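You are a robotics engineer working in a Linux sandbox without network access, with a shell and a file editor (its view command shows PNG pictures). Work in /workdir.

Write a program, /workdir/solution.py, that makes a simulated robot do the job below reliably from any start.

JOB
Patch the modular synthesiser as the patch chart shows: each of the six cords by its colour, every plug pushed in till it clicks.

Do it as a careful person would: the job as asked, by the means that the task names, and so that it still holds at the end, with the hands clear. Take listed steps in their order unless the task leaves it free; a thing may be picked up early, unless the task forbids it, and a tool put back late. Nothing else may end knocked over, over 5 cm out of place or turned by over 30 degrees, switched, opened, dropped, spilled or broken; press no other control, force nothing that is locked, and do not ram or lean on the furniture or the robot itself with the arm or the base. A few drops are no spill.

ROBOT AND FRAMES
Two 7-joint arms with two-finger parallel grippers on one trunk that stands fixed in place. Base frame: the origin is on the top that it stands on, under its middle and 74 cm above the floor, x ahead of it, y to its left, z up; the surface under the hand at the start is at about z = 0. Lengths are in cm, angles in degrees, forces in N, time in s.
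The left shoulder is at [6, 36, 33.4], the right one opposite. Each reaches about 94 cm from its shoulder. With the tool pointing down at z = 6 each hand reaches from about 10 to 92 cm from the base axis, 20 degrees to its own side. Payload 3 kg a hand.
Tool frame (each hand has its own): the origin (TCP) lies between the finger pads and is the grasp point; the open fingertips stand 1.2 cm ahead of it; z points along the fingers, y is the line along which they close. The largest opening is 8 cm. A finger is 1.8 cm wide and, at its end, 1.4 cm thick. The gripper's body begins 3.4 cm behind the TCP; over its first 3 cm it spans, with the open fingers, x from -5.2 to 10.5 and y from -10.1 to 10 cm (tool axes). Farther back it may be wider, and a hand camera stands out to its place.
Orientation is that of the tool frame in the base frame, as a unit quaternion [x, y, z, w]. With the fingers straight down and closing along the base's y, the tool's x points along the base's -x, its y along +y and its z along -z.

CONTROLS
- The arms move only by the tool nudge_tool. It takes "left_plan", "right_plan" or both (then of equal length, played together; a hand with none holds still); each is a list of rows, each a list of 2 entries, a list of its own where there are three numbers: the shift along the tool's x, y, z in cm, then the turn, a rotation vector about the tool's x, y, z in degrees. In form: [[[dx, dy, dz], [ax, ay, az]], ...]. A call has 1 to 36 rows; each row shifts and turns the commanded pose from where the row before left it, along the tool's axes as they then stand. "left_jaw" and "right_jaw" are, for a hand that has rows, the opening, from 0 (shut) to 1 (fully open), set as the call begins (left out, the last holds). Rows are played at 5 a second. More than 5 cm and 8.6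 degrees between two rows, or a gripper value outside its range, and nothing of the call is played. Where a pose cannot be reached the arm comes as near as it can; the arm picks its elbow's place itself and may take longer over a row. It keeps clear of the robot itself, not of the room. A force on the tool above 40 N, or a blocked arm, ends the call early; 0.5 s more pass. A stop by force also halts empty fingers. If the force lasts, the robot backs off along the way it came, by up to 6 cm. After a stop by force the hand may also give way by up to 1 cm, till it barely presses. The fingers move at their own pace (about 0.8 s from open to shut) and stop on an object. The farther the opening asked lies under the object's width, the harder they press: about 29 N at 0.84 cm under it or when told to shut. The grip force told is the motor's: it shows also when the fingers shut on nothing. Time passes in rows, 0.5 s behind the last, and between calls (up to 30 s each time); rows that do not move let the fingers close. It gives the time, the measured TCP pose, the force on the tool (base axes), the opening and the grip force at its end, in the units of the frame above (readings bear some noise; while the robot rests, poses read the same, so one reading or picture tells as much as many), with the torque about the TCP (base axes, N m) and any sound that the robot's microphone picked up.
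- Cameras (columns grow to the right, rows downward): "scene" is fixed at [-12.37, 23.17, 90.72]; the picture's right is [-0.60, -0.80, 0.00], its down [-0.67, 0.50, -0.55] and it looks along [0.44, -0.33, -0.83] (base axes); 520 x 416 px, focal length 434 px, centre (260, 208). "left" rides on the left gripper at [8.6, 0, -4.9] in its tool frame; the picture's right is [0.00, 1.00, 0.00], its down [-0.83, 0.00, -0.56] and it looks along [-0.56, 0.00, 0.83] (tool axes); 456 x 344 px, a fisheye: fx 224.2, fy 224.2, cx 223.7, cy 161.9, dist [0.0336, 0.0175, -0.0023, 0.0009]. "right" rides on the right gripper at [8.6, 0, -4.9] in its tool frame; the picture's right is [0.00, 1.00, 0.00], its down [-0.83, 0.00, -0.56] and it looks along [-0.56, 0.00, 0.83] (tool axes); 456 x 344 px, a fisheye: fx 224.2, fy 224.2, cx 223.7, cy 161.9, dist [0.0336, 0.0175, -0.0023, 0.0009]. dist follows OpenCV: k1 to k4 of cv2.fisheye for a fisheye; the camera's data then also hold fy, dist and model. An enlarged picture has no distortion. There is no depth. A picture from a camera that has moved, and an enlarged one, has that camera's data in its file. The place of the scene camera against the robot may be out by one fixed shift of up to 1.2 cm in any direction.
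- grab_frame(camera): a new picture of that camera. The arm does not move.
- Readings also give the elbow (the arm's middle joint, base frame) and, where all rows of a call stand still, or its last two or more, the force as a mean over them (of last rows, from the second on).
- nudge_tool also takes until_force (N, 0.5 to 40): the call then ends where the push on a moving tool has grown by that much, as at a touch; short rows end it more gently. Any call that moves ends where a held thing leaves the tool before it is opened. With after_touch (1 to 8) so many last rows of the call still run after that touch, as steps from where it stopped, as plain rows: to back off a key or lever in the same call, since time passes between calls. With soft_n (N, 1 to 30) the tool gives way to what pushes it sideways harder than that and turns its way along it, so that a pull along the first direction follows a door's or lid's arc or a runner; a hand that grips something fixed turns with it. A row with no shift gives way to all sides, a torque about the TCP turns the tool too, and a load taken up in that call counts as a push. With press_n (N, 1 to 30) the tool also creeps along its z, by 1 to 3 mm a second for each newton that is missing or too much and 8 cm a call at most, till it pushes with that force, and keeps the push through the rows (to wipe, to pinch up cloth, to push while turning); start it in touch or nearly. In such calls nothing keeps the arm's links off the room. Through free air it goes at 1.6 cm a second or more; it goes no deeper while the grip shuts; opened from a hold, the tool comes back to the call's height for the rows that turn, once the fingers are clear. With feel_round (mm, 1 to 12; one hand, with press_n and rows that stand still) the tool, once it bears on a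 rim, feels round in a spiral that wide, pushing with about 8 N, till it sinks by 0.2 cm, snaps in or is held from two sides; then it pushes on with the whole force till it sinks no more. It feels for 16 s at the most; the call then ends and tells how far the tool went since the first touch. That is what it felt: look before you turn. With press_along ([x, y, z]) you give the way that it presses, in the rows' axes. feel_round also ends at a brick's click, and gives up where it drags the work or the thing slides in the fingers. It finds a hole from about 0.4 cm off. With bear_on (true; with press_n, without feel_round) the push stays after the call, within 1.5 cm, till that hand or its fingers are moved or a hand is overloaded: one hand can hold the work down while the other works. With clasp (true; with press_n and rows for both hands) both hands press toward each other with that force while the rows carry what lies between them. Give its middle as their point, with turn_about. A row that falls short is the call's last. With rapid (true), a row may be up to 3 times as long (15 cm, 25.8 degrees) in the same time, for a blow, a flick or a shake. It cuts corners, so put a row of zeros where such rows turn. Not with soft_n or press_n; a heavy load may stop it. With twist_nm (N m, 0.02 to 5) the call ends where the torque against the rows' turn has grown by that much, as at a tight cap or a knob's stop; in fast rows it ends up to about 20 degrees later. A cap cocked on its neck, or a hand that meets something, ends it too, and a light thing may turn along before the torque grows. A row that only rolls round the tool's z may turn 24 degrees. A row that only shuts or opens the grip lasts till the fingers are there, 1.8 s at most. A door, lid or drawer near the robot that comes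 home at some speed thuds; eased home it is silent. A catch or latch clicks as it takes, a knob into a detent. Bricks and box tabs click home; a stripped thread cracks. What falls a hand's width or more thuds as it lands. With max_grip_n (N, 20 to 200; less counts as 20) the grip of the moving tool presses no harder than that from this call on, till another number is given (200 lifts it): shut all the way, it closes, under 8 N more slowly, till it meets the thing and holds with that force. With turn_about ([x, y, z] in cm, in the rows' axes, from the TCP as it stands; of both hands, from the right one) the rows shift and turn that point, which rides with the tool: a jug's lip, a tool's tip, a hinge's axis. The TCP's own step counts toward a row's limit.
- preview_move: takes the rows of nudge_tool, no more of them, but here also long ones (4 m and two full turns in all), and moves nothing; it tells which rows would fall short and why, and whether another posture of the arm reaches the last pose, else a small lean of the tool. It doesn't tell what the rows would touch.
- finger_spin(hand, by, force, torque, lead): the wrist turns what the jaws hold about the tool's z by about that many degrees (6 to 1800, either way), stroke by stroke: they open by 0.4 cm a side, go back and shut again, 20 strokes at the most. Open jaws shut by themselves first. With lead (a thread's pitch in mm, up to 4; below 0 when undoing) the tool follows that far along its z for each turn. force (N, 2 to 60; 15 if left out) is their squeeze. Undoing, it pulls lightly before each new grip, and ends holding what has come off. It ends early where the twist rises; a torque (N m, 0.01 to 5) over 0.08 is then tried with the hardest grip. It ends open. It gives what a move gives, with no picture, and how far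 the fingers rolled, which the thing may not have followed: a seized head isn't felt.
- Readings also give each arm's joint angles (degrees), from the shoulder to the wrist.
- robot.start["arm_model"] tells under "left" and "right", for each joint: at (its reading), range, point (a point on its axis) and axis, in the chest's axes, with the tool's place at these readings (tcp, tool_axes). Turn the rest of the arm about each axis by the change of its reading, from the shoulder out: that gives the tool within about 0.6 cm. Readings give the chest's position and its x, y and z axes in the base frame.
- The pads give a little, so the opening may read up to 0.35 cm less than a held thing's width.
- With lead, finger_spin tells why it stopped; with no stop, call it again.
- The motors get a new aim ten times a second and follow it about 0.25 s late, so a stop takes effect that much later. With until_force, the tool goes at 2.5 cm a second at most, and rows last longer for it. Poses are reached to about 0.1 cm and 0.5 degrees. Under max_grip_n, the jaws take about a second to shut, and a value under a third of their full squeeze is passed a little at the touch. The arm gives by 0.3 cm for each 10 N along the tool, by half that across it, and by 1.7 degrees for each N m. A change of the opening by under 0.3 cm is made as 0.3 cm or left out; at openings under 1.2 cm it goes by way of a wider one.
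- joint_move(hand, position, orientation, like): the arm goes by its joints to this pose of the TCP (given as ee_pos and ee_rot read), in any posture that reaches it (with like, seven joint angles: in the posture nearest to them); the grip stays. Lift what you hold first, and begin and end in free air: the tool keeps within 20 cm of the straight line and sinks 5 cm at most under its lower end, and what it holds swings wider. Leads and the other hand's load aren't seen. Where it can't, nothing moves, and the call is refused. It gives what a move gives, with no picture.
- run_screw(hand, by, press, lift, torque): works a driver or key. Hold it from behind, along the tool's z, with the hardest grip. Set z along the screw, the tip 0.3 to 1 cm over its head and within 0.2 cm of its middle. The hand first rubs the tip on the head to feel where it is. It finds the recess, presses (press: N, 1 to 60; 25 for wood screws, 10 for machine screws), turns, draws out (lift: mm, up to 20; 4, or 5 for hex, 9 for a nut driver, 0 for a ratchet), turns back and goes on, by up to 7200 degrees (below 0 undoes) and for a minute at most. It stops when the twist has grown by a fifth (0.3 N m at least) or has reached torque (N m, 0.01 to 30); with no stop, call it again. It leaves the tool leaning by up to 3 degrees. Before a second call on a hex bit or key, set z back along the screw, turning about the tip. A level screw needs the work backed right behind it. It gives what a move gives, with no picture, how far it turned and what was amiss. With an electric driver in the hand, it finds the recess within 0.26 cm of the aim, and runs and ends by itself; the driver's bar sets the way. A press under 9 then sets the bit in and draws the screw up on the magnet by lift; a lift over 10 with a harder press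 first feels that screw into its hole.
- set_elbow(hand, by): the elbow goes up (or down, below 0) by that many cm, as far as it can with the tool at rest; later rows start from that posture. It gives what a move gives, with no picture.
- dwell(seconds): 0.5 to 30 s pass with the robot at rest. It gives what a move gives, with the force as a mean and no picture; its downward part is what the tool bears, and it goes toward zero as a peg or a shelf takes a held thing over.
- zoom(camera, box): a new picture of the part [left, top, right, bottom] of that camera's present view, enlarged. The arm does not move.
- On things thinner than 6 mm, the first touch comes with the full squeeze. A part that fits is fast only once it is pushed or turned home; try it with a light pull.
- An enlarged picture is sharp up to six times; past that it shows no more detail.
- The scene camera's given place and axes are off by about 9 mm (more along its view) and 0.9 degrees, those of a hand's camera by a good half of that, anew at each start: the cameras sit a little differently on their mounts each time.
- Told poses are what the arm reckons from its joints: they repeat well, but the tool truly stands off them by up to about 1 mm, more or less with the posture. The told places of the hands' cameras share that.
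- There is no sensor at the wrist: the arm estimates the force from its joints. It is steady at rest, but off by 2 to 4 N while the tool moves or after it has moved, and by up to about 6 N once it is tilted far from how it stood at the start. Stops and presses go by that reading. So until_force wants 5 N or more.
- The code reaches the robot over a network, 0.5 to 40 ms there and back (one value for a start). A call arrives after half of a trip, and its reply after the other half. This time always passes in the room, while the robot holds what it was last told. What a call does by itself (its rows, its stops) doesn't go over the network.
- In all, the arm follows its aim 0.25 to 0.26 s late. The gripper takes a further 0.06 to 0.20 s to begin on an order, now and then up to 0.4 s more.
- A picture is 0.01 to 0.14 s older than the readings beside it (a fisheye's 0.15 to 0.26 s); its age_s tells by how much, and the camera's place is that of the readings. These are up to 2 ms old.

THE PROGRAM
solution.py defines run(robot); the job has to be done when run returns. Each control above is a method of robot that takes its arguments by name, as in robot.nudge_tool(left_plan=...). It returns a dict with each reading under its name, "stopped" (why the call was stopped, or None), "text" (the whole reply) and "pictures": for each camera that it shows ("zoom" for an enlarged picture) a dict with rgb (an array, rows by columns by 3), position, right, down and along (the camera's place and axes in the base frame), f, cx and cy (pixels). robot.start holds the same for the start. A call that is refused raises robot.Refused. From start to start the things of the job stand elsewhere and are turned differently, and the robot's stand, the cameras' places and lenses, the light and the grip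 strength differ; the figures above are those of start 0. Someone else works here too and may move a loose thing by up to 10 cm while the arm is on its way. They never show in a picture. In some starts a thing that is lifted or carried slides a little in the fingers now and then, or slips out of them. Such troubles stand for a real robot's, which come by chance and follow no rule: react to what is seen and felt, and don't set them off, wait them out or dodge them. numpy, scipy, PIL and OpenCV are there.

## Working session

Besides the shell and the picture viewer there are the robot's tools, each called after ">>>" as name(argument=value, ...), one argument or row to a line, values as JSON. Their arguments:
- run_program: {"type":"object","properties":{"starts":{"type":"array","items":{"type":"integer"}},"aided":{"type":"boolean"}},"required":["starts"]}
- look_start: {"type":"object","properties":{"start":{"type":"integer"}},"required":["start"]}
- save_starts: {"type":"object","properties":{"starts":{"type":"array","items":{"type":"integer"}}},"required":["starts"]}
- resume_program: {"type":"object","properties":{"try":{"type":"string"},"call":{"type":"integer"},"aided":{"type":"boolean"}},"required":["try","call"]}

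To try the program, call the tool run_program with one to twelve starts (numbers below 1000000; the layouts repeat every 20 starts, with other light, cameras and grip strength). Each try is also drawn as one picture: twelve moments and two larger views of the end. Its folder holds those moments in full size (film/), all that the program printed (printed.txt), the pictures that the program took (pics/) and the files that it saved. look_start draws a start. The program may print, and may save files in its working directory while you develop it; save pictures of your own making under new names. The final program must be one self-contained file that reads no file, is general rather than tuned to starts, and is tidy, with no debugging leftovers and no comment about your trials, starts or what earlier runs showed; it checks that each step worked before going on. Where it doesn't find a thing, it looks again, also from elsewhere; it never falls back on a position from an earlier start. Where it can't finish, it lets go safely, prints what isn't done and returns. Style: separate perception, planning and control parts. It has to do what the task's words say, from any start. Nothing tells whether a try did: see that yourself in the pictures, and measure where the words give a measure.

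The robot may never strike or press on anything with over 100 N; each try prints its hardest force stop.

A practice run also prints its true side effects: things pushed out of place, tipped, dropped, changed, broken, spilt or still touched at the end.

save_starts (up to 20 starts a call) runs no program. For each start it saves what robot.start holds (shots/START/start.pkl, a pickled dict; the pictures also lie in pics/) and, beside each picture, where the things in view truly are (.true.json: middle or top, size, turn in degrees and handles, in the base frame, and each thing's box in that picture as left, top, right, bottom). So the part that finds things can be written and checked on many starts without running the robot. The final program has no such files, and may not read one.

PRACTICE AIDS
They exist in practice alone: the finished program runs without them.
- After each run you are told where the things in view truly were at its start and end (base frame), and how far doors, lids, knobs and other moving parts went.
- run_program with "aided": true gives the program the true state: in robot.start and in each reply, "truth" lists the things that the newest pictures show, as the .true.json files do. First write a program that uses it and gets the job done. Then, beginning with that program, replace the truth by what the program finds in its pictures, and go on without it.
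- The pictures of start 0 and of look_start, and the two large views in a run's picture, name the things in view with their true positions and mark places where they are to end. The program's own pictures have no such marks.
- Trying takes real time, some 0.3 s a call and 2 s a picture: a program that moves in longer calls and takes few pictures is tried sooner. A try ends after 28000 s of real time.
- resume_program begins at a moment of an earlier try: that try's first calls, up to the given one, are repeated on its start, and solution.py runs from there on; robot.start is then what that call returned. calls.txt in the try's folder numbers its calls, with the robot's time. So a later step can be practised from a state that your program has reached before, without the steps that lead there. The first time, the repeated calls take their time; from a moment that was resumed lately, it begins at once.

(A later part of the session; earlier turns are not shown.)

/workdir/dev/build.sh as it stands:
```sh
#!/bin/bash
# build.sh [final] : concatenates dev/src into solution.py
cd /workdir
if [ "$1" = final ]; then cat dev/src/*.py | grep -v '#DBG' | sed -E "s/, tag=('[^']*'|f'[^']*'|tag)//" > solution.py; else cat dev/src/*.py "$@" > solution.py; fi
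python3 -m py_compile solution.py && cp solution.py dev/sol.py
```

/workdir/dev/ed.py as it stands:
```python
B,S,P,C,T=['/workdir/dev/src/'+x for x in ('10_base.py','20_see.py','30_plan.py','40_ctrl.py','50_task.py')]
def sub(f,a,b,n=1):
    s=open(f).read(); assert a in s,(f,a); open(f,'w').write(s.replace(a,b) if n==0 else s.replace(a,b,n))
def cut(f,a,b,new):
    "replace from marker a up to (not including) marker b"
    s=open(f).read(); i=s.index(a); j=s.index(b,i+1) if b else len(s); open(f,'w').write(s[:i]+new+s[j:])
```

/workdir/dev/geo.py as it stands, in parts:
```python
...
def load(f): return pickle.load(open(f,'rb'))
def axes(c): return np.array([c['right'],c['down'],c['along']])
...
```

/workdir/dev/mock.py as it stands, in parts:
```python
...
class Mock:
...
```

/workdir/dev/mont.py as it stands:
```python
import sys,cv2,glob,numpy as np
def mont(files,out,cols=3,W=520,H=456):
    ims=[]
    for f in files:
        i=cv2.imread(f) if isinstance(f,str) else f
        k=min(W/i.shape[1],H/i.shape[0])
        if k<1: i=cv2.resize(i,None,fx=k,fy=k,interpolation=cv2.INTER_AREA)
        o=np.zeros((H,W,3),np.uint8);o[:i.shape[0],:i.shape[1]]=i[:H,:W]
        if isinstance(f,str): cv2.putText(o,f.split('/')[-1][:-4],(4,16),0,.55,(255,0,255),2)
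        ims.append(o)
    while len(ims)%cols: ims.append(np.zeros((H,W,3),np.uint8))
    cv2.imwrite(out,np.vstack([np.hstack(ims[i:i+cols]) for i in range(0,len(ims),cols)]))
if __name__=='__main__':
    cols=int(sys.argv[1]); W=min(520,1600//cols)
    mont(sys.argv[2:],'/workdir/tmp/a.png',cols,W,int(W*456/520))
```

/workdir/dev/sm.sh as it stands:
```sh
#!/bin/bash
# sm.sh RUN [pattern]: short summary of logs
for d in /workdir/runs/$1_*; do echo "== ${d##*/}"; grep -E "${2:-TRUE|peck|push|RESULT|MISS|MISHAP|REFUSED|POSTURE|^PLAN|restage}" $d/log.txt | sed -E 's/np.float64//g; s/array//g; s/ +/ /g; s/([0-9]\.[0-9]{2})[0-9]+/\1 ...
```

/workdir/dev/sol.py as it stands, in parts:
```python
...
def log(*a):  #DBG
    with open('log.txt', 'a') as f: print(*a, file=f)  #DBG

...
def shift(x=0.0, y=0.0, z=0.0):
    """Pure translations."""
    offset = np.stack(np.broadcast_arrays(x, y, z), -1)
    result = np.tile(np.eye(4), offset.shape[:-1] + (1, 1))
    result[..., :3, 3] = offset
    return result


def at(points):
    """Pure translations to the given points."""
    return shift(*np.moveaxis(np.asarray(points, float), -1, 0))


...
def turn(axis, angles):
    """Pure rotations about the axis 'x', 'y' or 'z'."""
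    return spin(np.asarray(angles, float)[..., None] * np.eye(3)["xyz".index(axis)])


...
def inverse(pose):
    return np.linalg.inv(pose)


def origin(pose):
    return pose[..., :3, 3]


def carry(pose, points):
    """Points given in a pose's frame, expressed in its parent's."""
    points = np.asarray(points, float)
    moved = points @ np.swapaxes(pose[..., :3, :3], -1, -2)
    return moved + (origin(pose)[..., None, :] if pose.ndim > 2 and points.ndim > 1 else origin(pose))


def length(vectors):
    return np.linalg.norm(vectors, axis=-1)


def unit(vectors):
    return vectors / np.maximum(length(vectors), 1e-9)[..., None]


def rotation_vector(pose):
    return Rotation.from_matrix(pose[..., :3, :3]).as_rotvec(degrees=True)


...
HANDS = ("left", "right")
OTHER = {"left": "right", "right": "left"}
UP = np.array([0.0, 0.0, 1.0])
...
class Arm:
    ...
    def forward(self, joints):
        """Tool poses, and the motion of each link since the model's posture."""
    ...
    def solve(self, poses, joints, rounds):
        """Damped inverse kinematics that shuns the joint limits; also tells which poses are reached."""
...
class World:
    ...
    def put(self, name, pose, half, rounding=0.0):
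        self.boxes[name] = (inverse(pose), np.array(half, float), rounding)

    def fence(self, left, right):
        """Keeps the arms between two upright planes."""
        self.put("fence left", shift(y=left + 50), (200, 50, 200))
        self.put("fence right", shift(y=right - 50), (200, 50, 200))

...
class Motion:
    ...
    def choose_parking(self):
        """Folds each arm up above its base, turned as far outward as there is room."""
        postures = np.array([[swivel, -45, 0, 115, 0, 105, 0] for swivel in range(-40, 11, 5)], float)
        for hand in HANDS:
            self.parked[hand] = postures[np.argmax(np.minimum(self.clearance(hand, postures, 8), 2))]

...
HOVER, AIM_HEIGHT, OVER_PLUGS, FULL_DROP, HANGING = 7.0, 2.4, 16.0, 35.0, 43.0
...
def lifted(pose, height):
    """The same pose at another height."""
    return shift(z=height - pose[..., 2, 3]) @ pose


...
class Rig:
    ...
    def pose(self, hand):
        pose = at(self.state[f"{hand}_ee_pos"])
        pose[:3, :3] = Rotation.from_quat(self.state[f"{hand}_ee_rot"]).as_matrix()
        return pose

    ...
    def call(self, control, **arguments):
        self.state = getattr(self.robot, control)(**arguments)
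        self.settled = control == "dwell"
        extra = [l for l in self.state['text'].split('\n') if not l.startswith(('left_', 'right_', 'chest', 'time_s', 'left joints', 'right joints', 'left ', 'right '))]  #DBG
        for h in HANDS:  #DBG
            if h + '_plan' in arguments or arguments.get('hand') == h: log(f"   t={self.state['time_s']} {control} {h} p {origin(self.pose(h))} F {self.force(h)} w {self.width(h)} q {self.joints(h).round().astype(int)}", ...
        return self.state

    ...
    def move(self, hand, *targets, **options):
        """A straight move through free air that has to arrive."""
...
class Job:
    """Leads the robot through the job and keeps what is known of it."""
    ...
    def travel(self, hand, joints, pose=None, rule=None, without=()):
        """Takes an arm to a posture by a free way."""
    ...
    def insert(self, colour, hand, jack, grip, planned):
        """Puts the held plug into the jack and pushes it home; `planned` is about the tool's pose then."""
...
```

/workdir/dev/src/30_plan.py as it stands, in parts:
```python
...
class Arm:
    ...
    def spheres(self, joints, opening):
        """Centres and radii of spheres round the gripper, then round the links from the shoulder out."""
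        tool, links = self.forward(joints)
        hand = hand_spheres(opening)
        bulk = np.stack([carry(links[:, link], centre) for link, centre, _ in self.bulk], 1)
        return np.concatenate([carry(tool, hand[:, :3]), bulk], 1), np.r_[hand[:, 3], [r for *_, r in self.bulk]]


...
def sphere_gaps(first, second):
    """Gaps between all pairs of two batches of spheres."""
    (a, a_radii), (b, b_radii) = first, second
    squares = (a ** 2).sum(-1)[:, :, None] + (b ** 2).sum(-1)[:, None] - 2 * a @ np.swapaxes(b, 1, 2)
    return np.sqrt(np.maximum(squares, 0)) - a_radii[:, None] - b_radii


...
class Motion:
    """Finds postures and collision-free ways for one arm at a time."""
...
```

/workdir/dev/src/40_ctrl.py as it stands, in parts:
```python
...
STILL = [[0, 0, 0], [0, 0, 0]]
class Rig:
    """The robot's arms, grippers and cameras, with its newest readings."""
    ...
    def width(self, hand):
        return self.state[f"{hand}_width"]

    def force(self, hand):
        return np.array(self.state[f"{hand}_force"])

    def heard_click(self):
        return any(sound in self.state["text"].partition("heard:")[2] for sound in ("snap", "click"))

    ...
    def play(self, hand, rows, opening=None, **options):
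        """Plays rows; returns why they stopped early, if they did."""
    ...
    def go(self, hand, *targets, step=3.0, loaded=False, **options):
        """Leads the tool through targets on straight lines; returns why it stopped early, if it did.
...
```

View /workdir/tmp/a.png

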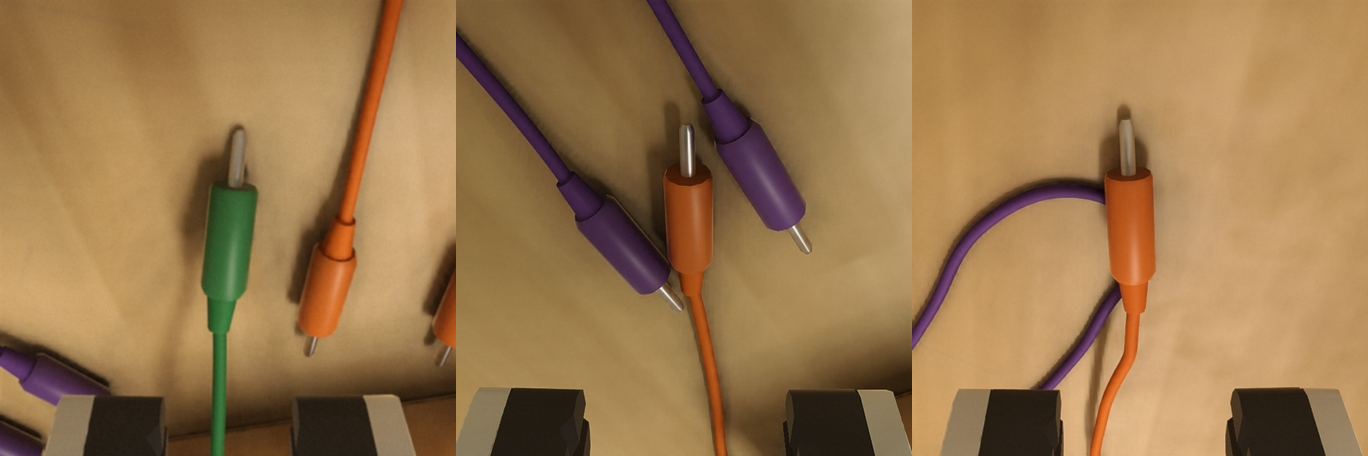

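```bash
cd /workdir
dev/sm.sh 019 "^PLAN|  pick |restage" 140; ls runs/019_start25/film | tail -3
```

```text
== 019_start20
 restage right drop 25.29 [ 16.19 -56.63] [ 0.05 0.53 -0.85] costs 4.8 0.8 2.3 [ 26.76 -66.7 ] [ 37.4 -49.49] ['right', 'left']
 pick green right 25.29 [ 16.72 -56.89 0.17] 85.2 vs planned [ 0.53 -0.26 -0. ]
PLAN green 5.3 right WOBBLE SINE 85.3 (([ 48.36, -41.18, 0.6 ]), (-50.0))
 pick green right None [ 28.9 -60.37 0.6 ] -121.6 vs planned [-0.19 0.11 -0. ]
PLAN green 3.4 right FILTER SWEEP 164.9 
 pick green right None [ 48.1 -40.31 0.59] -59.2 vs planned [ 0.06 0.04 -0.01]
 restage right drop None [ 27.96 -48.15] [ 0. 0.53 -0.85] costs 1.3 0.7 0.8 [ 43.96 -45.53] [ 32.93 -64.57] ['right']
 pick orange right None [ 28.04 -46.41 0.6 ] 93.7 vs planned [ 0.07 1.74 -0. ]
PLAN orange 3.3 right AMPLIFIER INPUT 272.7 (([ 40.85, -55.73, 0.6 ]), (-70.0))
 pick orange right None [ 32.85 -62. 0.59] -79.7 vs planned [ 0.14 0.11 -0.01]
== 019_start22
 restage left drop None [18.41 -9.8 ] [-0. -0. -1.] costs 0.9 3.4 2.6 [49.72 42.31] [38.37 61.16] ['right', 'left']
 pick green left None [ 18.13 -10.12 0.59] 53.5 vs planned [-0.28 -0.32 -0.01]
PLAN green 3.9 left FILTER SWEEP 101.1 (([ 36.71, -20.14, 0.6 ]), (-80.0))
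 pick green left None [37.59 62.07 0.59] 141.7 vs planned [ 0.1 -0.11 -0.01]
PLAN green 3.9 right WOBBLE SINE 191.8 
 pick green right None [ 35.23 -18.62 0.61] -110.7 vs planned [0.07 0.82 0.01]
== 019_start25
 restage right drop 26.09 [ 19.61 -54.63] [-0.29 0.45 -0.85] costs 4.6 0.8 0.6 [ 31.04 -68.04] [ 44.32 -51.93] ['right', 'left']
 pick green right 26.09 [ 19.69 -54.12 0.17] 122.9 vs planned [0.08 0.51 0. ]
PLAN green 7.5 right FILTER SWEEP 85.7 (([ 44.86, -47.15, 0.6 ]), (-60.0))
 pick green right None [ 33.06 -69.61 0.6 ] -132.5 vs planned [0.37 0.19 0. ]
PLAN green 3.7 right WOBBLE SINE 185.8 
 pick green right None [ 45.04 -44.54 0.59] -37.6 vs planned [ 0.11 -0.17 -0.01]
 restage right drop None [ 33.78 -44.7 ] [ 0.2 0.49 -0.85] costs 1.7 1.5 0.9 [53.1 11.08] [33.21 20.47] ['right']
 pick orange right None [ 33.78 -44.8 0.6 ] 66.9 vs planned [ 0. -0.1 -0. ]
PLAN orange 5.0 right AMPLIFIER INPUT 295.4 (([ 39.55, -52.03, 0.6 ]), (-70.0))
 pick orange right None [31.76 20.68 0.59] 172.4 vs planned [ 0.09 0.03 -0.01]
PLAN orange 4.1 right FILTER OUT 393.8 
 pick orange right None [ 38.9 -49.85 0.58] -120.2 vs planned [ 0.03 -0.05 -0.02]
== 019_start27
 restage left drop 30.32 [ 26.65 -37.5 ] [ 0. -0. -1.] costs 2.1 2.2 9.0 [43.74 26.92] [51.19 3.83] ['right', 'left']
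09_282s.png
10_331s.png
11_405s.png
```

View /workdir/runs/019_start25/film.png

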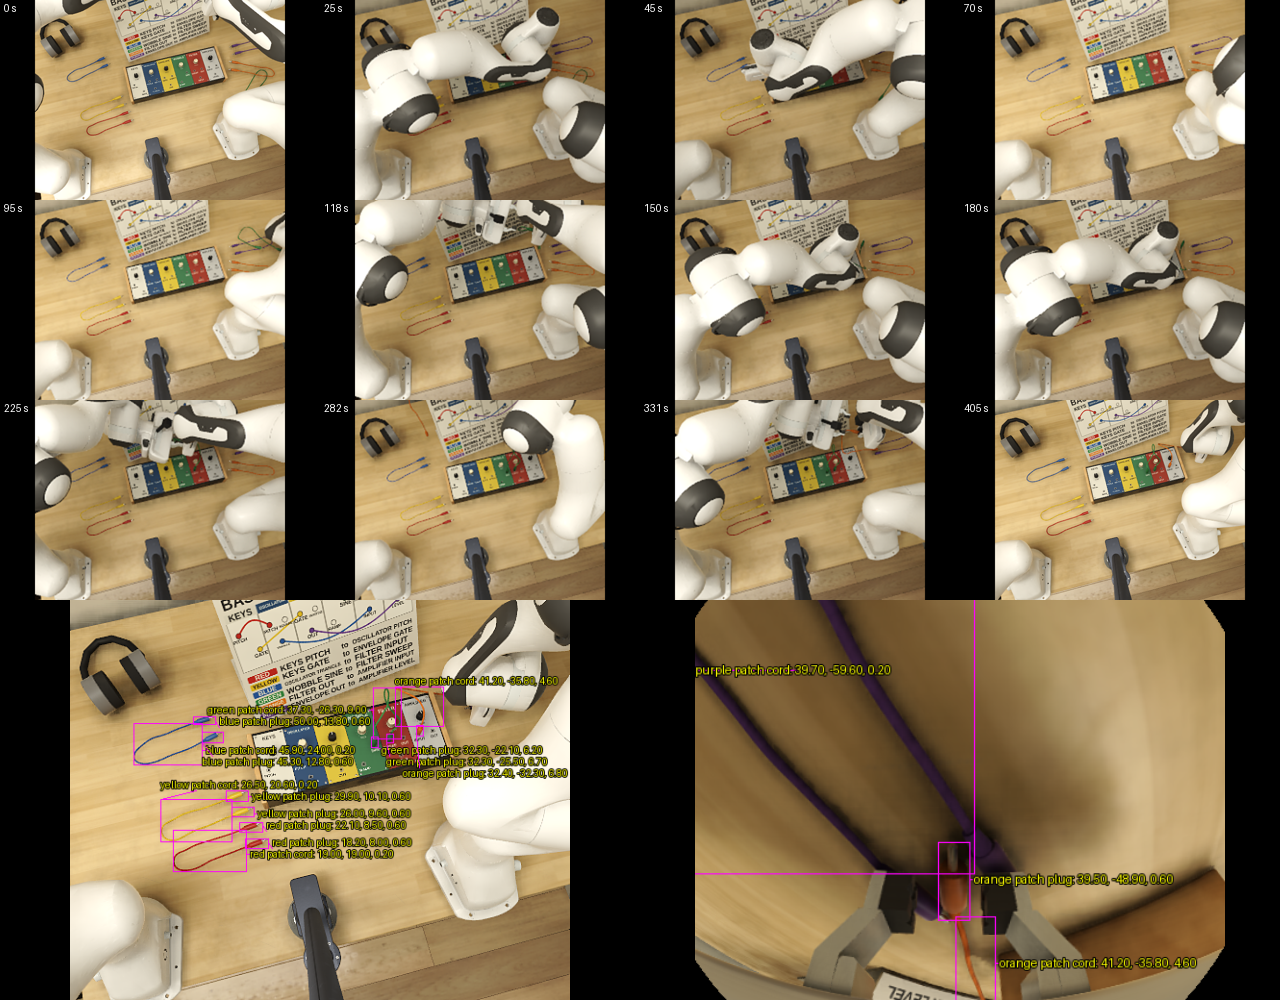

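```bash
cd /workdir; cat > dev/e6.py <<'E'


def run(robot):
    job = Job(robot); rig, M, W = job.rig, job.motion, job.world
    for hand in HANDS:
        rig.move(hand, lifted(rig.pose(hand), max(HANGING, rig.pose(hand)[2, 3])), step=4.5, opening=8)
    W.put("unseen things", shift(40), (25, 90, 4)); W.put("unseen chart", shift(72), (22, 90, 31))
    W.fence(66, -80); M.choose_parking()
    A = M.arms['left']
    def F(q): return A.forward(np.array([q], float))[0][0]
    def prev(T):
        c = inverse(rig.pose('left')) @ T
        log('PREV', origin(T), robot.preview_move(left_plan=[[origin(c).tolist(), rotation_vector(c).tolist()]])['text'][:700])
    def jm(T, q, like=True):
        try:
            rig.call('joint_move', hand='left', position=origin(T).tolist(), orientation=Rotation.from_matrix(T[:3, :3]).as_quat().tolist(), **(dict(like=list(map(float, q))) if like else {}))
            return True
        except robot.Refused as e: log('NO', origin(T), q, e); return False
    for park in (-39, 0):
        job.travel('right', np.array([park, -45, 0, 115, 0, 105, 0.]))
        log('PARK', park)
        q0 = np.array([54.8, 34.1, 4.8, 96.8, 20, 52.1, 22.2])
        job.travel('left', q0)
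        for q in ([68.3, 43.4, 0.8, 79.7, -0.7, 57.0, 19.3], [65.0, 58.6, 14.5, 66.1, -14.7, 57.1, -158.9]):
            T = F(q); prev(T)
            for dx, dy, yaw in ((0, 0, 0), (0, 0, 40), (0, 0, -40), (0, 0, -90), (2, 0, 0), (4, 0, 0), (0, 2, 0), (0, 4, 0), (0, 6, 0), (0, 9, 0)):
                U = shift(dx, dy) @ T @ turn('z', yaw)
                qq = A.solve(U[None], np.array([q]), 15)[0][0]
                if jm(U, qq.round(1)): job.travel('left', q0)
        job.park('left')
E
dev/build.sh dev/e6.py; cd tmp/m; rm -f log.txt; python3 -c "
import sys;sys.path.insert(0,'/workdir/dev')
import sol,mock,time
mock.Mock.preview_move=lambda s,**k:dict(text='x')
sol.run(mock.Mock(sol,5))"; tail -3 log.txt
```

```text
   t=261.0 joint_move left p [ 36.9  -23.79  15.71] F [0 0 0] w 8.0 q [55 34  5 97 20 52 22]  ['']
   t=262.8 joint_move left p [36.11 -5.04 38.68] F [0 0 0] w 8.0 q [ 47  -6   0 118  18  74  18]  ['']
   t=265.5 joint_move left p [26.94 53.55 62.61] F [0 0 0] w 8.0 q [-40 -45   0 115   0 105   0]  ['']
```

>>> run_program(
  starts=[22],
)

```text
start 22: the program crashed; ended at 6 s after 3 calls; force stops 1, the hardest at 53 N; side effects: none; picture: runs/020_start22/film.png
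truly, at the start (base frame, cm): red patch cord middle [27.3, 44.2, 0.2]; red patch plug middle [20.5, 35.6, 0.6], turned 154.0 degrees; red patch plug middle [24.0, 33.7, 0.6], turned 154.0 degrees; yellow patch cord middle [32.0, 55.2, 0.3]; yellow patch plug middle [28.6, 44.7, 0.6], turned -43.0 degrees; yellow patch plug middle [32.5, 44.2, 0.6], turned -8.0 degrees; blue patch cord middle [49.5, 42.6, 0.2]; blue patch plug middle [47.3, 31.8, 0.6], turned 179.0 degrees; blue patch plug middle [51.3, 31.8, 0.6], turned -2.0 degrees; green patch cord middle [9.5, -18.6, 0.2]; green patch plug middle [14.2, -8.6, 0.6], turned -36.0 degrees; green patch plug middle [17.5, -11.0, 0.6], turned 144.0 degrees; orange patch cord middle [27.8, -24.3, 0.2]; orange patch plug middle [29.8, -13.5, 0.6], turned -22.0 degrees; orange patch plug middle [33.6, -15.0, 0.6], turned -21.0 degrees; purple patch cord middle [49.5, -20.9, 0.2]
truly, at the end (base frame, cm): red patch cord middle [27.3, 44.2, 0.2]; red patch plug middle [20.5, 35.6, 0.6], turned 154.0 degrees; red patch plug middle [24.0, 33.7, 0.6], turned 154.0 degrees; yellow patch cord middle [32.0, 55.2, 0.3]; yellow patch plug middle [28.6, 44.7, 0.6], turned -43.0 degrees; yellow patch plug middle [32.5, 44.2, 0.6], turned -8.0 degrees; blue patch cord middle [49.5, 42.6, 0.2]; blue patch plug middle [47.3, 31.8, 0.6], turned 179.0 degrees; blue patch plug middle [51.3, 31.8, 0.6], turned -2.0 degrees; green patch cord middle [9.5, -18.6, 0.2]; green patch plug middle [14.2, -8.6, 0.6], turned -36.0 degrees; green patch plug middle [17.5, -11.0, 0.6], turned 144.0 degrees; orange patch cord middle [27.8, -24.3, 0.2]; orange patch plug middle [29.8, -13.5, 0.6], turned -22.0 degrees; orange patch plug middle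 [33.6, -15.0, 0.6], turned -21.0 degrees; purple patch cord middle [49.5, -20.9, 0.2]
Traceback (most recent call last):
  File "solution.py", line 1651, in run
    job.travel('right', np.array([park, -45, 0, 115, 0, 105, 0.]))
    ~~~~~~~~~~^^^^^^^^^^^^^^^^^^^^^^^^^^^^^^^^^^^^^^^^^^^^^^^^^^^^
  File "solution.py", line 1226, in travel
    self.swing(hand, pose, joints)
    ~~~~~~~~~~^^^^^^^^^^^^^^^^^^^^
  File "solution.py", line 1231, in swing
    if rig.swing(hand, pose, joints):
       ~~~~~~~~~^^^^^^^^^^^^^^^^^^^^
  File "solution.py", line 1155, in swing
    raise Mishap(f"the {hand} arm was stopped ({self.state['stopped']})")
<run_path>.Mishap: the right arm was stopped (stopped (right hand): the force on the tool passed its limit at 53 N (the readings are from after the stop); the commanded pose is now the measured one)
```

```bash
cd /workdir; d=$(ls -d runs/020*); grep -v "joint_move left p \[36\.\|^ *$" $d/log.txt | sed -E 's/ +/ /g; s/it found no way there; nothing moved/noway/; s/F \[[^]]*\] w [0-9.]+//' | cut -c1-420
```

```text
 t=1.6 nudge_tool left p [46.31 50.15 43.04]  q [-19 -24 0 129 0 75 -20] 
 t=2.9 nudge_tool right p [59.67 -2.4 43.04]  q [28 13 4 87 -1 80 33] 
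 t=5.5 joint_move right p [ 29.74 -52.37 62.58]  q [-34 -43 0 114 -1 103 3] stopped (right hand): the force on the tool passed its limit at 53 N (the readings are from after the stop); the commanded pose is now the measured one ['stops so far: 1, the hardest at 53 N', 'stopped (right hand): the force on the tool passed its limit at 53 N (the readings are from after the stop); the commanded pose is now the measured on
```

```bash
cd /workdir; sed -i 's/T = F(q); prev(T)/T = F(q); T = lifted(T, max(T[2,3], 11)); prev(T)/; s/W.fence(66, -80)/W.fence(60, -78)/' dev/e6.py; sed -i "s/        job.park('left')/        job.travel('left', np.array([20, -30, 0, 115, 0, 90, 0.]))/" dev/e6.py; dev/build.sh dev/e6.py; cd tmp/m; rm -f log.txt; python3 -c "
import sys;sys.path.insert(0,'/workdir/dev')
import sol,mock,time
mock.Mock.preview_move=lambda s,**k:dict(text='x')
sol.run(mock.Mock(sol,5))"; tail -1 log.txt
```

```text
   t=262.0 joint_move left p [43.08 22.5  56.6 ] F [0 0 0] w 8.0 q [ 20 -30   0 115   0  90   0]  ['']
```

>>> run_program(
  starts=[25],
)

```text
start 25: the program ran to its end; ended at 141 s after 80 calls; force stops 0; side effects: none; picture: runs/021_start25/film.png
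truly, at the start (base frame, cm): red patch cord middle [19.0, 19.0, 0.2]; red patch plug middle [18.2, 8.0, 0.6], turned -173.0 degrees; red patch plug middle [22.1, 8.5, 0.6], turned -174.0 degrees; yellow patch cord middle [26.5, 20.6, 0.2]; yellow patch plug middle [26.0, 9.6, 0.6], turned 8.0 degrees; yellow patch plug middle [29.9, 10.1, 0.6], turned 7.0 degrees; blue patch cord middle [46.2, 23.8, 0.2]; blue patch plug middle [46.6, 12.8, 0.6], turned -167.0 degrees; blue patch plug middle [50.5, 13.7, 0.6], turned 12.0 degrees; green patch cord middle [21.2, -52.5, 0.2]; green patch plug middle [12.9, -45.4, 0.6], turned 39.0 degrees; green patch plug middle [16.0, -42.8, 0.6], turned -140.0 degrees; orange patch cord middle [26.8, -54.9, 0.4]; orange patch plug middle [29.7, -44.3, 0.6], turned 157.0 degrees; orange patch plug middle [33.3, -46.0, 0.6], turned 155.0 degrees; purple patch cord middle [39.9, -59.6, 0.2]
truly, at the end (base frame, cm): red patch cord middle [19.0, 19.0, 0.2]; red patch plug middle [18.2, 8.0, 0.6], turned -173.0 degrees; red patch plug middle [22.1, 8.5, 0.6], turned -174.0 degrees; yellow patch cord middle [26.5, 20.6, 0.2]; yellow patch plug middle [26.0, 9.6, 0.6], turned 8.0 degrees; yellow patch plug middle [29.9, 10.1, 0.6], turned 7.0 degrees; blue patch cord middle [46.2, 23.8, 0.2]; blue patch plug middle [46.6, 12.8, 0.6], turned -167.0 degrees; blue patch plug middle [50.5, 13.7, 0.6], turned 12.0 degrees; green patch cord middle [21.2, -52.5, 0.2]; green patch plug middle [12.9, -45.4, 0.6], turned 39.0 degrees; green patch plug middle [16.0, -42.8, 0.6], turned -140.0 degrees; orange patch cord middle [26.8, -54.9, 0.4]; orange patch plug middle [29.7, -44.3, 0.6], turned 157.0 degrees; orange patch plug middle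 [33.3, -46.0, 0.6], turned 155.0 degrees; purple patch cord middle [39.9, -59.6, 0.2]
```

```bash
cd /workdir; d=$(ls -d runs/021*); grep -v "joint_move left p \[ *36\.\|^ *$" $d/log.txt | sed -E 's/ +/ /g; s/it found no way there; nothing moved/noway/; s/F \[[^]]*\] w [0-9.]+//' | cut -c1-420
```

```text
 t=1.2 nudge_tool left p [57.09 -1.53 42.97]  q [33 13 4 87 -1 80 37] 
 t=2.1 nudge_tool right p [ 37.65 -35.05 43.05]  q [ 2 -45 0 144 0 81 2] 
 t=4.0 joint_move right p [ 27.23 -53.23 62.64]  q [-38 -45 -1 115 0 105 1] 
PARK -39
 t=5.4 joint_move left p [ 39.17 -18.77 29.87]  q [ 51 18 5 100 15 63 29] 
PREV [ 32.35 -32.26 15.93] every row is in reach
NO [ 32.35 -32.26 15.93] [68.5 43.4 0.5 79.7 -0.5 57. 19.2] noway
 t=8.3 joint_move left p [ 32.31 -32.3 15.96]  q [ 64 44 7 80 -6 57 -18] 
NO [ 32.35 -32.26 15.93] [72.2 43.5 -4.4 79.7 3.5 57.1 57.1] noway
NO [ 32.35 -32.26 15.93] [ 83.9 45.3 -20.3 79.3 16.8 58.4 100.4] noway
 t=11.3 joint_move left p [ 34.38 -32.28 15.89]  q [66 45 1 77 -1 58 18] 
 t=16.7 joint_move left p [ 32.35 -30.29 15.91]  q [67 40 2 86 -2 54 19] 
 t=19.1 joint_move left p [ 32.35 -28.29 15.95]  q [65 36 3 92 -2 52 19] 
 t=21.5 joint_move left p [ 32.32 -26.28 15.97]  q [66 33 2 97 -1 50 18] 
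 t=23.9 joint_move left p [ 32.31 -23.22 15.96]  q [ 66 29 0 105 0 46 16] 
PREV [ 26.58 -37.54 11. ] left hand would fall short: row 1 (row 1: the arm would meet the other arm; short by 8.0 cm and 64.0 degrees; no clear posture reaches the last pose from here; it does with the tool turned by [-13.0, -8.0, 0.0] degrees about the base axes)
NO [ 26.58 -37.54 11. ] [ 67.7 55.3 10.2 66.9 -9.7 58.7 -161. ] noway
NO [ 26.58 -37.54 11. ] [ 56. 59.1 29.3 66. -28.4 61.8 -193.2] noway
NO [ 26.58 -37.54 11. ] [ 70.8 54.9 5.5 67. -5.2 58.4 -123. ] noway
NO [ 26.58 -37.54 11. ] [ 74.7 54.8 -0.6 67. 0.6 58.3 -75.6] noway
NO [ 28.58 -37.54 11. ] [ 66.7 56.7 10. 64.2 -9.6 59.9 -162.7] noway
NO [ 30.58 -37.54 11. ] [ 65.6 58.4 9.8 61. -9.5 61.4 -164.3] noway
NO [ 26.58 -35.54 11. ] [ 66.4 50.8 10.5 75.1 -9.9 55.1 -160.9] noway
NO [ 26.58 -33.54 11. ] [ 65.1 47. 10.9 82.1 -10. 51.9 -160.9] noway
NO [ 26.58 -31.54 11. ] [ 63.9 43.5 11.2 88.4 -10.1 49.1 -161. ] noway
NO [ 26.58 -28.54 11. ] [ 62.1 38.9 11.6 96.8 -10.2 45.4 -161.3] noway
 t=26.9 joint_move left p [ 41.12 -12.37 35.12]  q [ 50 7 1 108 14 64 19] 
 t=29.4 joint_move left p [43.15 22.43 56.58]  q [ 20 -30 0 115 0 90 0] 
 t=31.2 joint_move right p [ 33.35 -35.97 62.66]  q [ 0 -45 0 115 0 105 0] 
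PARK 0
 t=34.3 joint_move left p [ 38.14 -22.8 25.46]  q [53 25 5 97 16 59 24] 
PREV [ 32.35 -32.26 15.93] every row is in reach
 t=36.6 joint_move left p [ 32.43 -32.22 15.94]  q [68 43 1 80 -1 57 19] 
 t=40.3 joint_move left p [ 32.38 -32.29 15.86]  q [ 64 44 7 79 -6 57 -18] 
 t=43.8 joint_move left p [ 32.37 -32.28 15.88]  q [73 44 -5 80 4 57 57] 
 t=47.9 joint_move left p [ 32.33 -32.26 15.9 ]  q [ 82 45 -17 79 14 58 102] 
 t=51.7 joint_move left p [ 34.36 -32.32 15.94]  q [66 45 1 77 -1 58 18] 
 t=56.9 joint_move left p [ 32.32 -30.27 15.9 ]  q [67 40 2 86 -2 55 19] 
 t=59.3 joint_move left p [ 32.37 -28.26 15.89]  q [66 37 3 92 -2 52 19] 
 t=61.8 joint_move left p [ 32.38 -26.28 15.95]  q [66 33 2 97 -1 50 18] 
 t=64.1 joint_move left p [ 32.38 -23.27 15.87]  q [ 66 29 0 104 0 46 16] 
PREV [ 26.58 -37.54 11. ] left hand would fall short: row 1 (row 1: the arm would meet the other arm; short by 6.0 cm and 48.0 degrees; another posture of the arm reaches the last pose)
NO [ 26.58 -37.54 11. ] [ 67.7 55.3 10.2 66.9 -9.7 58.7 -161. ] noway
 t=71.1 joint_move left p [ 26.62 -37.59 10.99]  q [ 55 60 31 65 -30 63 -193] 
NO [ 26.58 -37.54 11. ] [ 70.8 54.9 5.5 67. -5.2 58.4 -123. ] noway
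NO [ 26.58 -37.54 11. ] [ 74.7 54.8 -0.6 67. 0.6 58.3 -75.6] noway
 t=82.1 joint_move left p [ 28.62 -37.5 10.97]  q [ 65 57 13 64 -12 60 -162] 
 t=92.2 joint_move left p [ 30.57 -37.54 11. ]  q [ 66 58 9 61 -8 61 -165] 
 t=102.4 joint_move left p [ 26.58 -35.56 11.02]  q [ 68 51 9 75 -8 55 -162] 
 t=112.4 joint_move left p [ 26.58 -33.56 11.04]  q [ 63 47 14 82 -13 52 -160] 
 t=122.4 joint_move left p [ 26.6 -31.58 11. ]  q [ 62 44 14 88 -13 50 -160] 
 t=132.4 joint_move left p [ 26.58 -28.52 10.98]  q [ 59 39 15 97 -13 46 -160] 
 t=138.5 joint_move left p [ 37.32 -21.44 24.86]  q [ 53 24 5 100 18 59 23] 
 t=140.7 joint_move left p [43.04 22.5 56.58]  q [ 20 -30 0 115 0 90 0] 
```

```bash
cd /workdir/dev; cat > t8.py <<'E'
from dl import *
import re
st=pickle.load(open('/workdir/shots/5/start.pkl','rb')); M=Motion(st)
D=[]
for l in open(glob.glob('/workdir/runs/021*/log.txt')[0]):
    if l.startswith('PARK'): o=np.array([float(l.split()[1]),-45,0,115,0,105,0])
    elif l.startswith('NO'): D.append(('left',np.array(re.findall(r'\[([^]]*)\]',l)[1].split(),float),o,0))
    elif 'joint_move left' in l: D.append(('left',np.array(re.findall(r'q \[([^]]*)\]',l)[0].split(),float),o,1))
n=len(D)
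for f in glob.glob('/workdir/runs/017*/data.pkl'):
    for d in pickle.load(open(f,'rb')):
        ok=d['res'].startswith('ok')
        if ok: D.append((d['hand'],d['got'],d['other'],1))
ok=np.array([d[3] for d in D])==1
res=[]
C=[M.arms[h].spheres(q[None],8) for h,q,o,k in D]
for hand in HANDS: print(M.arms[hand].axes[:2],M.arms[hand].rest[:2])
for link in (0,1):
  for a in np.arange(-16,17,4):
    for up in (-8,0,8,16):
      for f in (-8,0,8):
        g=[]
        for (h,q,o,k),(c,r) in zip(D,C):
            A=M.arms[OTHER[h]]; L=A.forward(o[None])[1][0]
            ax=A.axes[1]*np.sign(A.axes[1][1])
            p=carry(L[link],A.shoulder+a*ax+up*UP+f*np.cross(ax,UP))
            g.append((length(c[0]-p)-r).min())
        g=np.array(g); thr=g[~ok].max(); res.append(((g[ok]<thr).sum(),link,a,up,f,round(thr,1)))
print(sorted(res)[:8],ok.sum(),(~ok).sum())
for (h,q,o,k),s in list(zip(D,C))[:n]:
    G=sphere_gaps(s,M.arms['right'].spheres(o[None],8))[0]; i,j=np.unravel_index(G.argmin(),G.shape)
    if q[0]>54 and q[1]>36: print(k,o[0],q.round().astype(int),G.min().round(1),i,j,'post',(np.hypot(*s[0][0].T[:2])-s[1]).min().round(1))
E
python3 t8.py
```

```text
[[ 0.    0.   -1.  ]
 [ 0.48  0.87  0.  ]] [29.   18.53]
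[[0.   0.   1.  ]
 [0.35 0.94 0.  ]] [-20.6  -23.15]
[(np.int64(7), 0, np.int64(16), 0, 8, np.float64(0.9)), (np.int64(11), 1, np.int64(16), 0, 8, np.float64(0.9)), (np.int64(15), 0, np.int64(12), 0, 0, np.float64(8.9)), (np.int64(15), 1, np.int64(12), 0, 0, np.float64(8.9)), (np.int64(17), 0, np.int64(8), 0, 0, np.float64(10.4)), (np.int64(17), 1, np.int64(8), 0, 0, np.float64(10.4)), (np.int64(17), 1, np.int64(12), 0, 8, np.float64(3.3)), (np.int64(17), 1, np.int64(16), -8, 8, np.float64(2.0))] 298 16
0 -39.0 [68 43  0 80  0 57 19] 9.6 32 24 post 10.0
1 -39.0 [ 64  44   7  80  -6  57 -18] 9.6 32 24 post 11.3
0 -39.0 [72 44 -4 80  4 57 57] 9.3 32 24 post 9.0
0 -39.0 [ 84  45 -20  79  17  58 100] 8.3 32 24 post 4.9
1 -39.0 [66 45  1 77 -1 58 18] 12.1 32 24 post 11.1
1 -39.0 [64 47  2 74 -2 60 17] 13.7 32 24 post 11.9
1 -39.0 [67 40  2 86 -2 54 19] 10.1 32 24 post 10.7
0 -39.0 [  68   55   10   67  -10   59 -161] 4.3 32 24 post 8.8
0 -39.0 [  56   59   29   66  -28   62 -193] 5.4 32 24 post 12.5
0 -39.0 [  71   55    6   67   -5   58 -123] 3.9 32 24 post 7.8
0 -39.0 [ 75  55  -1  67   1  58 -76] 3.6 32 24 post 6.6
0 -39.0 [  67   57   10   64  -10   60 -163] 5.8 32 24 post 9.3
0 -39.0 [  66   58   10   61  -10   61 -164] 7.6 32 24 post 10.0
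0 -39.0 [  66   51   10   75  -10   55 -161] 4.9 32 24 post 9.4
0 -39.0 [  65   47   11   82  -10   52 -161] 5.6 32 24 post 10.1
0 -39.0 [  64   44   11   88  -10   49 -161] 6.5 32 24 post 10.7
0 -39.0 [  62   39   12   97  -10   45 -161] 8.1 32 24 post 11.7
1 0.0 [68 43  1 80 -1 57 19] 10.8 32 24 post 10.2
1 0.0 [ 64  44   7  79  -6  57 -18] 10.7 32 24 post 11.3
1 0.0 [73 44 -5 80  4 57 57] 9.9 32 24 post 8.7
1 0.0 [ 82  45 -17  79  14  58 102] 8.9 32 24 post 5.6
1 0.0 [66 45  1 77 -1 58 18] 13.1 32 24 post 11.1
1 0.0 [64 47  2 74 -2 60 17] 14.7 32 24 post 11.9
1 0.0 [67 40  2 86 -2 55 19] 11.2 32 24 post 10.7
1 0.0 [66 37  3 92 -2 52 19] 11.7 32 24 post 11.3
0 0.0 [  68   55   10   67  -10   59 -161] 5.1 32 24 post 8.8
1 0.0 [  55   60   31   65  -30   63 -193] 6.7 32 24 post 12.9
0 0.0 [  71   55    6   67   -5   58 -123] 4.8 32 24 post 7.8
0 0.0 [ 75  55  -1  67   1  58 -76] 4.5 32 24 post 6.6
1 0.0 [  65   57   13   64  -12   60 -162] 6.7 32 24 post 9.8
1 0.0 [  66   58    9   61   -8   61 -165] 8.4 32 24 post 9.8
1 0.0 [  68   51    9   75   -8   55 -162] 5.2 32 24 post 8.8
1 0.0 [  63   47   14   82  -13   52 -160] 6.5 32 24 post 10.7
1 0.0 [  62   44   14   88  -13   50 -160] 7.4 32 24 post 11.2
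1 0.0 [  59   39   15   97  -13   46 -160] 9.7 32 24 post 12.6
```

```bash
cd /workdir/dev; cat > t8.py <<'E'
from dl import *
st=pickle.load(open('/workdir/shots/5/start.pkl','rb')); M=Motion(st); A=M.arms['left']
print(A.low,A.high)
for q in ([0,-45,0,115,0,105,0],[0,-55,0,110,0,105,0],[0,-45,0,95,0,110,0],[0,-40,0,80,0,120,0],[0,-35,0,65,0,130,0],[0,-50,0,90,0,125,0],[-15,-45,0,95,0,110,0]):
    q=np.array([q],float); c,r=A.spheres(q,8); c=c[0]; T=A.forward(q)[0][0]
    print(q[0],origin(T),T[:3,2],'xmin',(c[:,0]-r).min().round(),'zmax',(c[:,2]+r).max().round(),'cam',(length(c-[-12.4,23.2,90.7])-r).min().round(),'wrist',c[-1])
E
python3 t8.py; for n in 0 1 2 3 4 5 6 7; do python3 -c "
import pickle;p=pickle.load(open('/workdir/shots/$n/start.pkl','rb'))['pictures']['scene'];print(p['position'])"; done
```

```text
[-164.  -99. -164.    6. -164.  -33. -209.] [164.  99. 164. 174. 164. 179. 119.]
[  0. -45.   0. 115.   0. 105.   0.] [33.33 35.99 62.61] [ 0.09 -0.   -1.  ] xmin -21.0 zmax 91.0 cam 17.0 wrist [22.76 35.99 82.46]
[  0. -55.   0. 110.   0. 105.   0.] [26.93 35.99 70.62] [ 0.34 -0.   -0.94] xmin -27.0 zmax 97.0 cam 14.0 wrist [11.58 35.99 87.06]
[  0. -45.   0.  95.   0. 110.   0.] [28.96 35.99 76.13] [ 0.34 -0.   -0.94] xmin -23.0 zmax 103.0 cam 13.0 wrist [13.61 35.99 92.58]
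[  0. -40.   0.  80.   0. 120.   0.] [25.73 35.99 81.18] [ 0.34 -0.   -0.94] xmin -22.0 zmax 108.0 cam 11.0 wrist [10.38 35.99 97.63]
[  0. -35.   0.  65.   0. 130.   0.] [22.05 35.99 84.95] [ 0.34 -0.   -0.94] xmin -20.0 zmax 112.0 cam 9.0 wrist [  6.7   35.99 101.39]
[  0. -50.   0.  90.   0. 125.   0.] [19.33 35.99 77.03] [ 0.26 -0.   -0.97] xmin -27.0 zmax 104.0 cam 9.0 wrist [ 5.47 35.99 94.75]
[-15. -45.   0.  95.   0. 110.   0.] [28.18 41.93 76.13] [ 0.33  0.09 -0.94] xmin -23.0 zmax 103.0 cam 12.0 wrist [13.35 37.96 92.58]
[-12.37  23.17  90.72]
[  1.79  -3.24 106.64]
[  3.56 -11.63 101.31]
[-19.07  20.7   84.75]
[-14.64  16.45  92.35]
[ 13.11 -77.37  86.34]
[26.35 78.78 67.91]
[  2.04  -3.   106.78]
```

```bash
cd /workdir; grep -n "peck" -B1 runs/019_start25/log.txt | grep "t=" | cut -c1-90; awk '$2>150 && $2<163' runs/019_start25/calls.txt | tr '\n' ';'; cat > dev/e7.py <<'E'


def run(robot):
    rig = Rig(robot); h = 'left'
    top = rig.pose(h); z0 = top[2, 3]
    way = unit((np.array([6, 36, 0]) - origin(top)) * [1, 1, 0])
    def rep(tag): log('R', tag, origin(rig.pose(h)) - origin(top), rotation_vector(rig.pose(h) @ inverse(top)), rig.force(h), rig.heard_click(), rig.state['stopped'], rig.width(h))
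    def back():
        for _ in range(4):
            rig.go(h, shift(z=0.1) @ top, step=0.15); rep('back')
            if abs(rig.pose(h)[2, 3] - z0 - 0.1) < 0.12: break
        rig.go(h, top, step=0.1); rig.call('dwell', seconds=0.5); rep('top')
    rep('start')
    for ff in (0.35,):
        for d in (0.8, 1.2, 1.5, 1.8):
            rig.go(h, at(way * ff * max(d - .3, 0) - d * UP) @ top, step=0.14, loaded=True); rep(f'ff {ff} {d}')
            if rig.heard_click(): break
        back()
    for soft in (2, None):
        for press in (12, 18, 24):
            rig.play(h, [STILL] * 10, press_n=press, **(dict(soft_n=soft) if soft else {})); rep(f'soft {soft} press {press}')
            if rig.heard_click(): break
        back()
    rig.play(h, [STILL] * 5, press_n=22, feel_round=3); rep('feel'); log(rig.state['text'][-300:])
    back()
    for ff in (0.2, 0.5, 0):
        for d in (0.8, 1.2, 1.5, 1.8):
            rig.go(h, at(way * ff * max(d - .3, 0) - d * UP) @ top, step=0.14, loaded=True); rep(f'ff {ff} {d}')
            if rig.heard_click(): break
        back()
E
dev/build.sh dev/e7.py
```

```text
131-   t=150.1 nudge_tool left p [ 32.41 -25.66   8.39] F [-2.  -3.5  2.9] w 1.12 q [68 40
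215-   t=247.8 nudge_tool left p [ 32.5  -22.25   8.52] F [-1.6 -0.6  1.7] w 1.12 q [ 62  
219-   t=252.1 nudge_tool left p [ 32.4  -22.14   7.88] F [0.1 0.4 4.2] w 1.12 q [ 62  36 
312-   t=367.8 nudge_tool left p [ 32.37 -32.35   8.08] F [ 0.  -0.4  1. ] w 1.12 q [64 51
100 150.1 s nudge_tool;101 152.4 s nudge_tool;102 154.5 s nudge_tool;103 157.2 s nudge_tool;104 161.0 s nudge_tool;105 162.7 s nudge_tool;
```

>>> resume_program(
  try="019_start25",
  call=100,
  aided=true,
)

```text
start 25: the program ran to its end; ended at 236 s after 58 calls; force stops 0; side effects: pc green b is still touched; pc green cord is still touched; picture: runs/022_start25/film.png
truly, at the start (base frame, cm): red patch cord middle [19.0, 19.0, 0.2]; red patch plug middle [18.2, 8.0, 0.6], turned -173.0 degrees; red patch plug middle [22.1, 8.5, 0.6], turned -174.0 degrees; yellow patch cord middle [26.5, 20.6, 0.2]; yellow patch plug middle [26.0, 9.6, 0.6], turned 8.0 degrees; yellow patch plug middle [29.9, 10.1, 0.6], turned 7.0 degrees; blue patch cord middle [46.2, 23.8, 0.2]; blue patch plug middle [46.6, 12.8, 0.6], turned -167.0 degrees; blue patch plug middle [50.5, 13.7, 0.6], turned 12.0 degrees; green patch cord middle [21.2, -52.5, 0.2]; green patch plug middle [12.9, -45.4, 0.6], turned 39.0 degrees; green patch plug middle [16.0, -42.8, 0.6], turned -140.0 degrees; orange patch cord middle [26.8, -54.9, 0.4]; orange patch plug middle [29.7, -44.3, 0.6], turned 157.0 degrees; orange patch plug middle [33.3, -46.0, 0.6], turned 155.0 degrees; purple patch cord middle [39.9, -59.6, 0.2]
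truly, at the end (base frame, cm): red patch cord middle [19.0, 19.0, 0.2]; red patch plug middle [18.2, 8.0, 0.6], turned -173.0 degrees; red patch plug middle [22.1, 8.5, 0.6], turned -174.0 degrees; yellow patch plug middle [29.9, 10.1, 0.6], turned 7.0 degrees; blue patch cord middle [46.2, 23.8, 0.2]; blue patch plug middle [46.6, 12.8, 0.6], turned -167.0 degrees; blue patch plug middle [50.5, 13.7, 0.6], turned 12.0 degrees; green patch cord middle [32.8, -35.9, 5.4]; green patch plug middle [44.0, -43.8, 0.6], turned -129.0 degrees; green patch plug middle [32.4, -25.7, 7.6], turned 129.0 degrees; orange patch cord middle [27.3, -55.2, 0.2]; orange patch plug middle [29.7, -44.4, 0.6], turned 159.0 degrees; orange patch plug middle [33.3, -46.0, 0.6], turned -25.0 degrees; purple patch cord middle [39.7, -59.6, 0.2]; purple patch plug middle [37.5, -48.9, 0.6], turned 0.0 degrees; purple patch plug middle [41.5, -48.7, 0.6], turned 2.0 degrees
```

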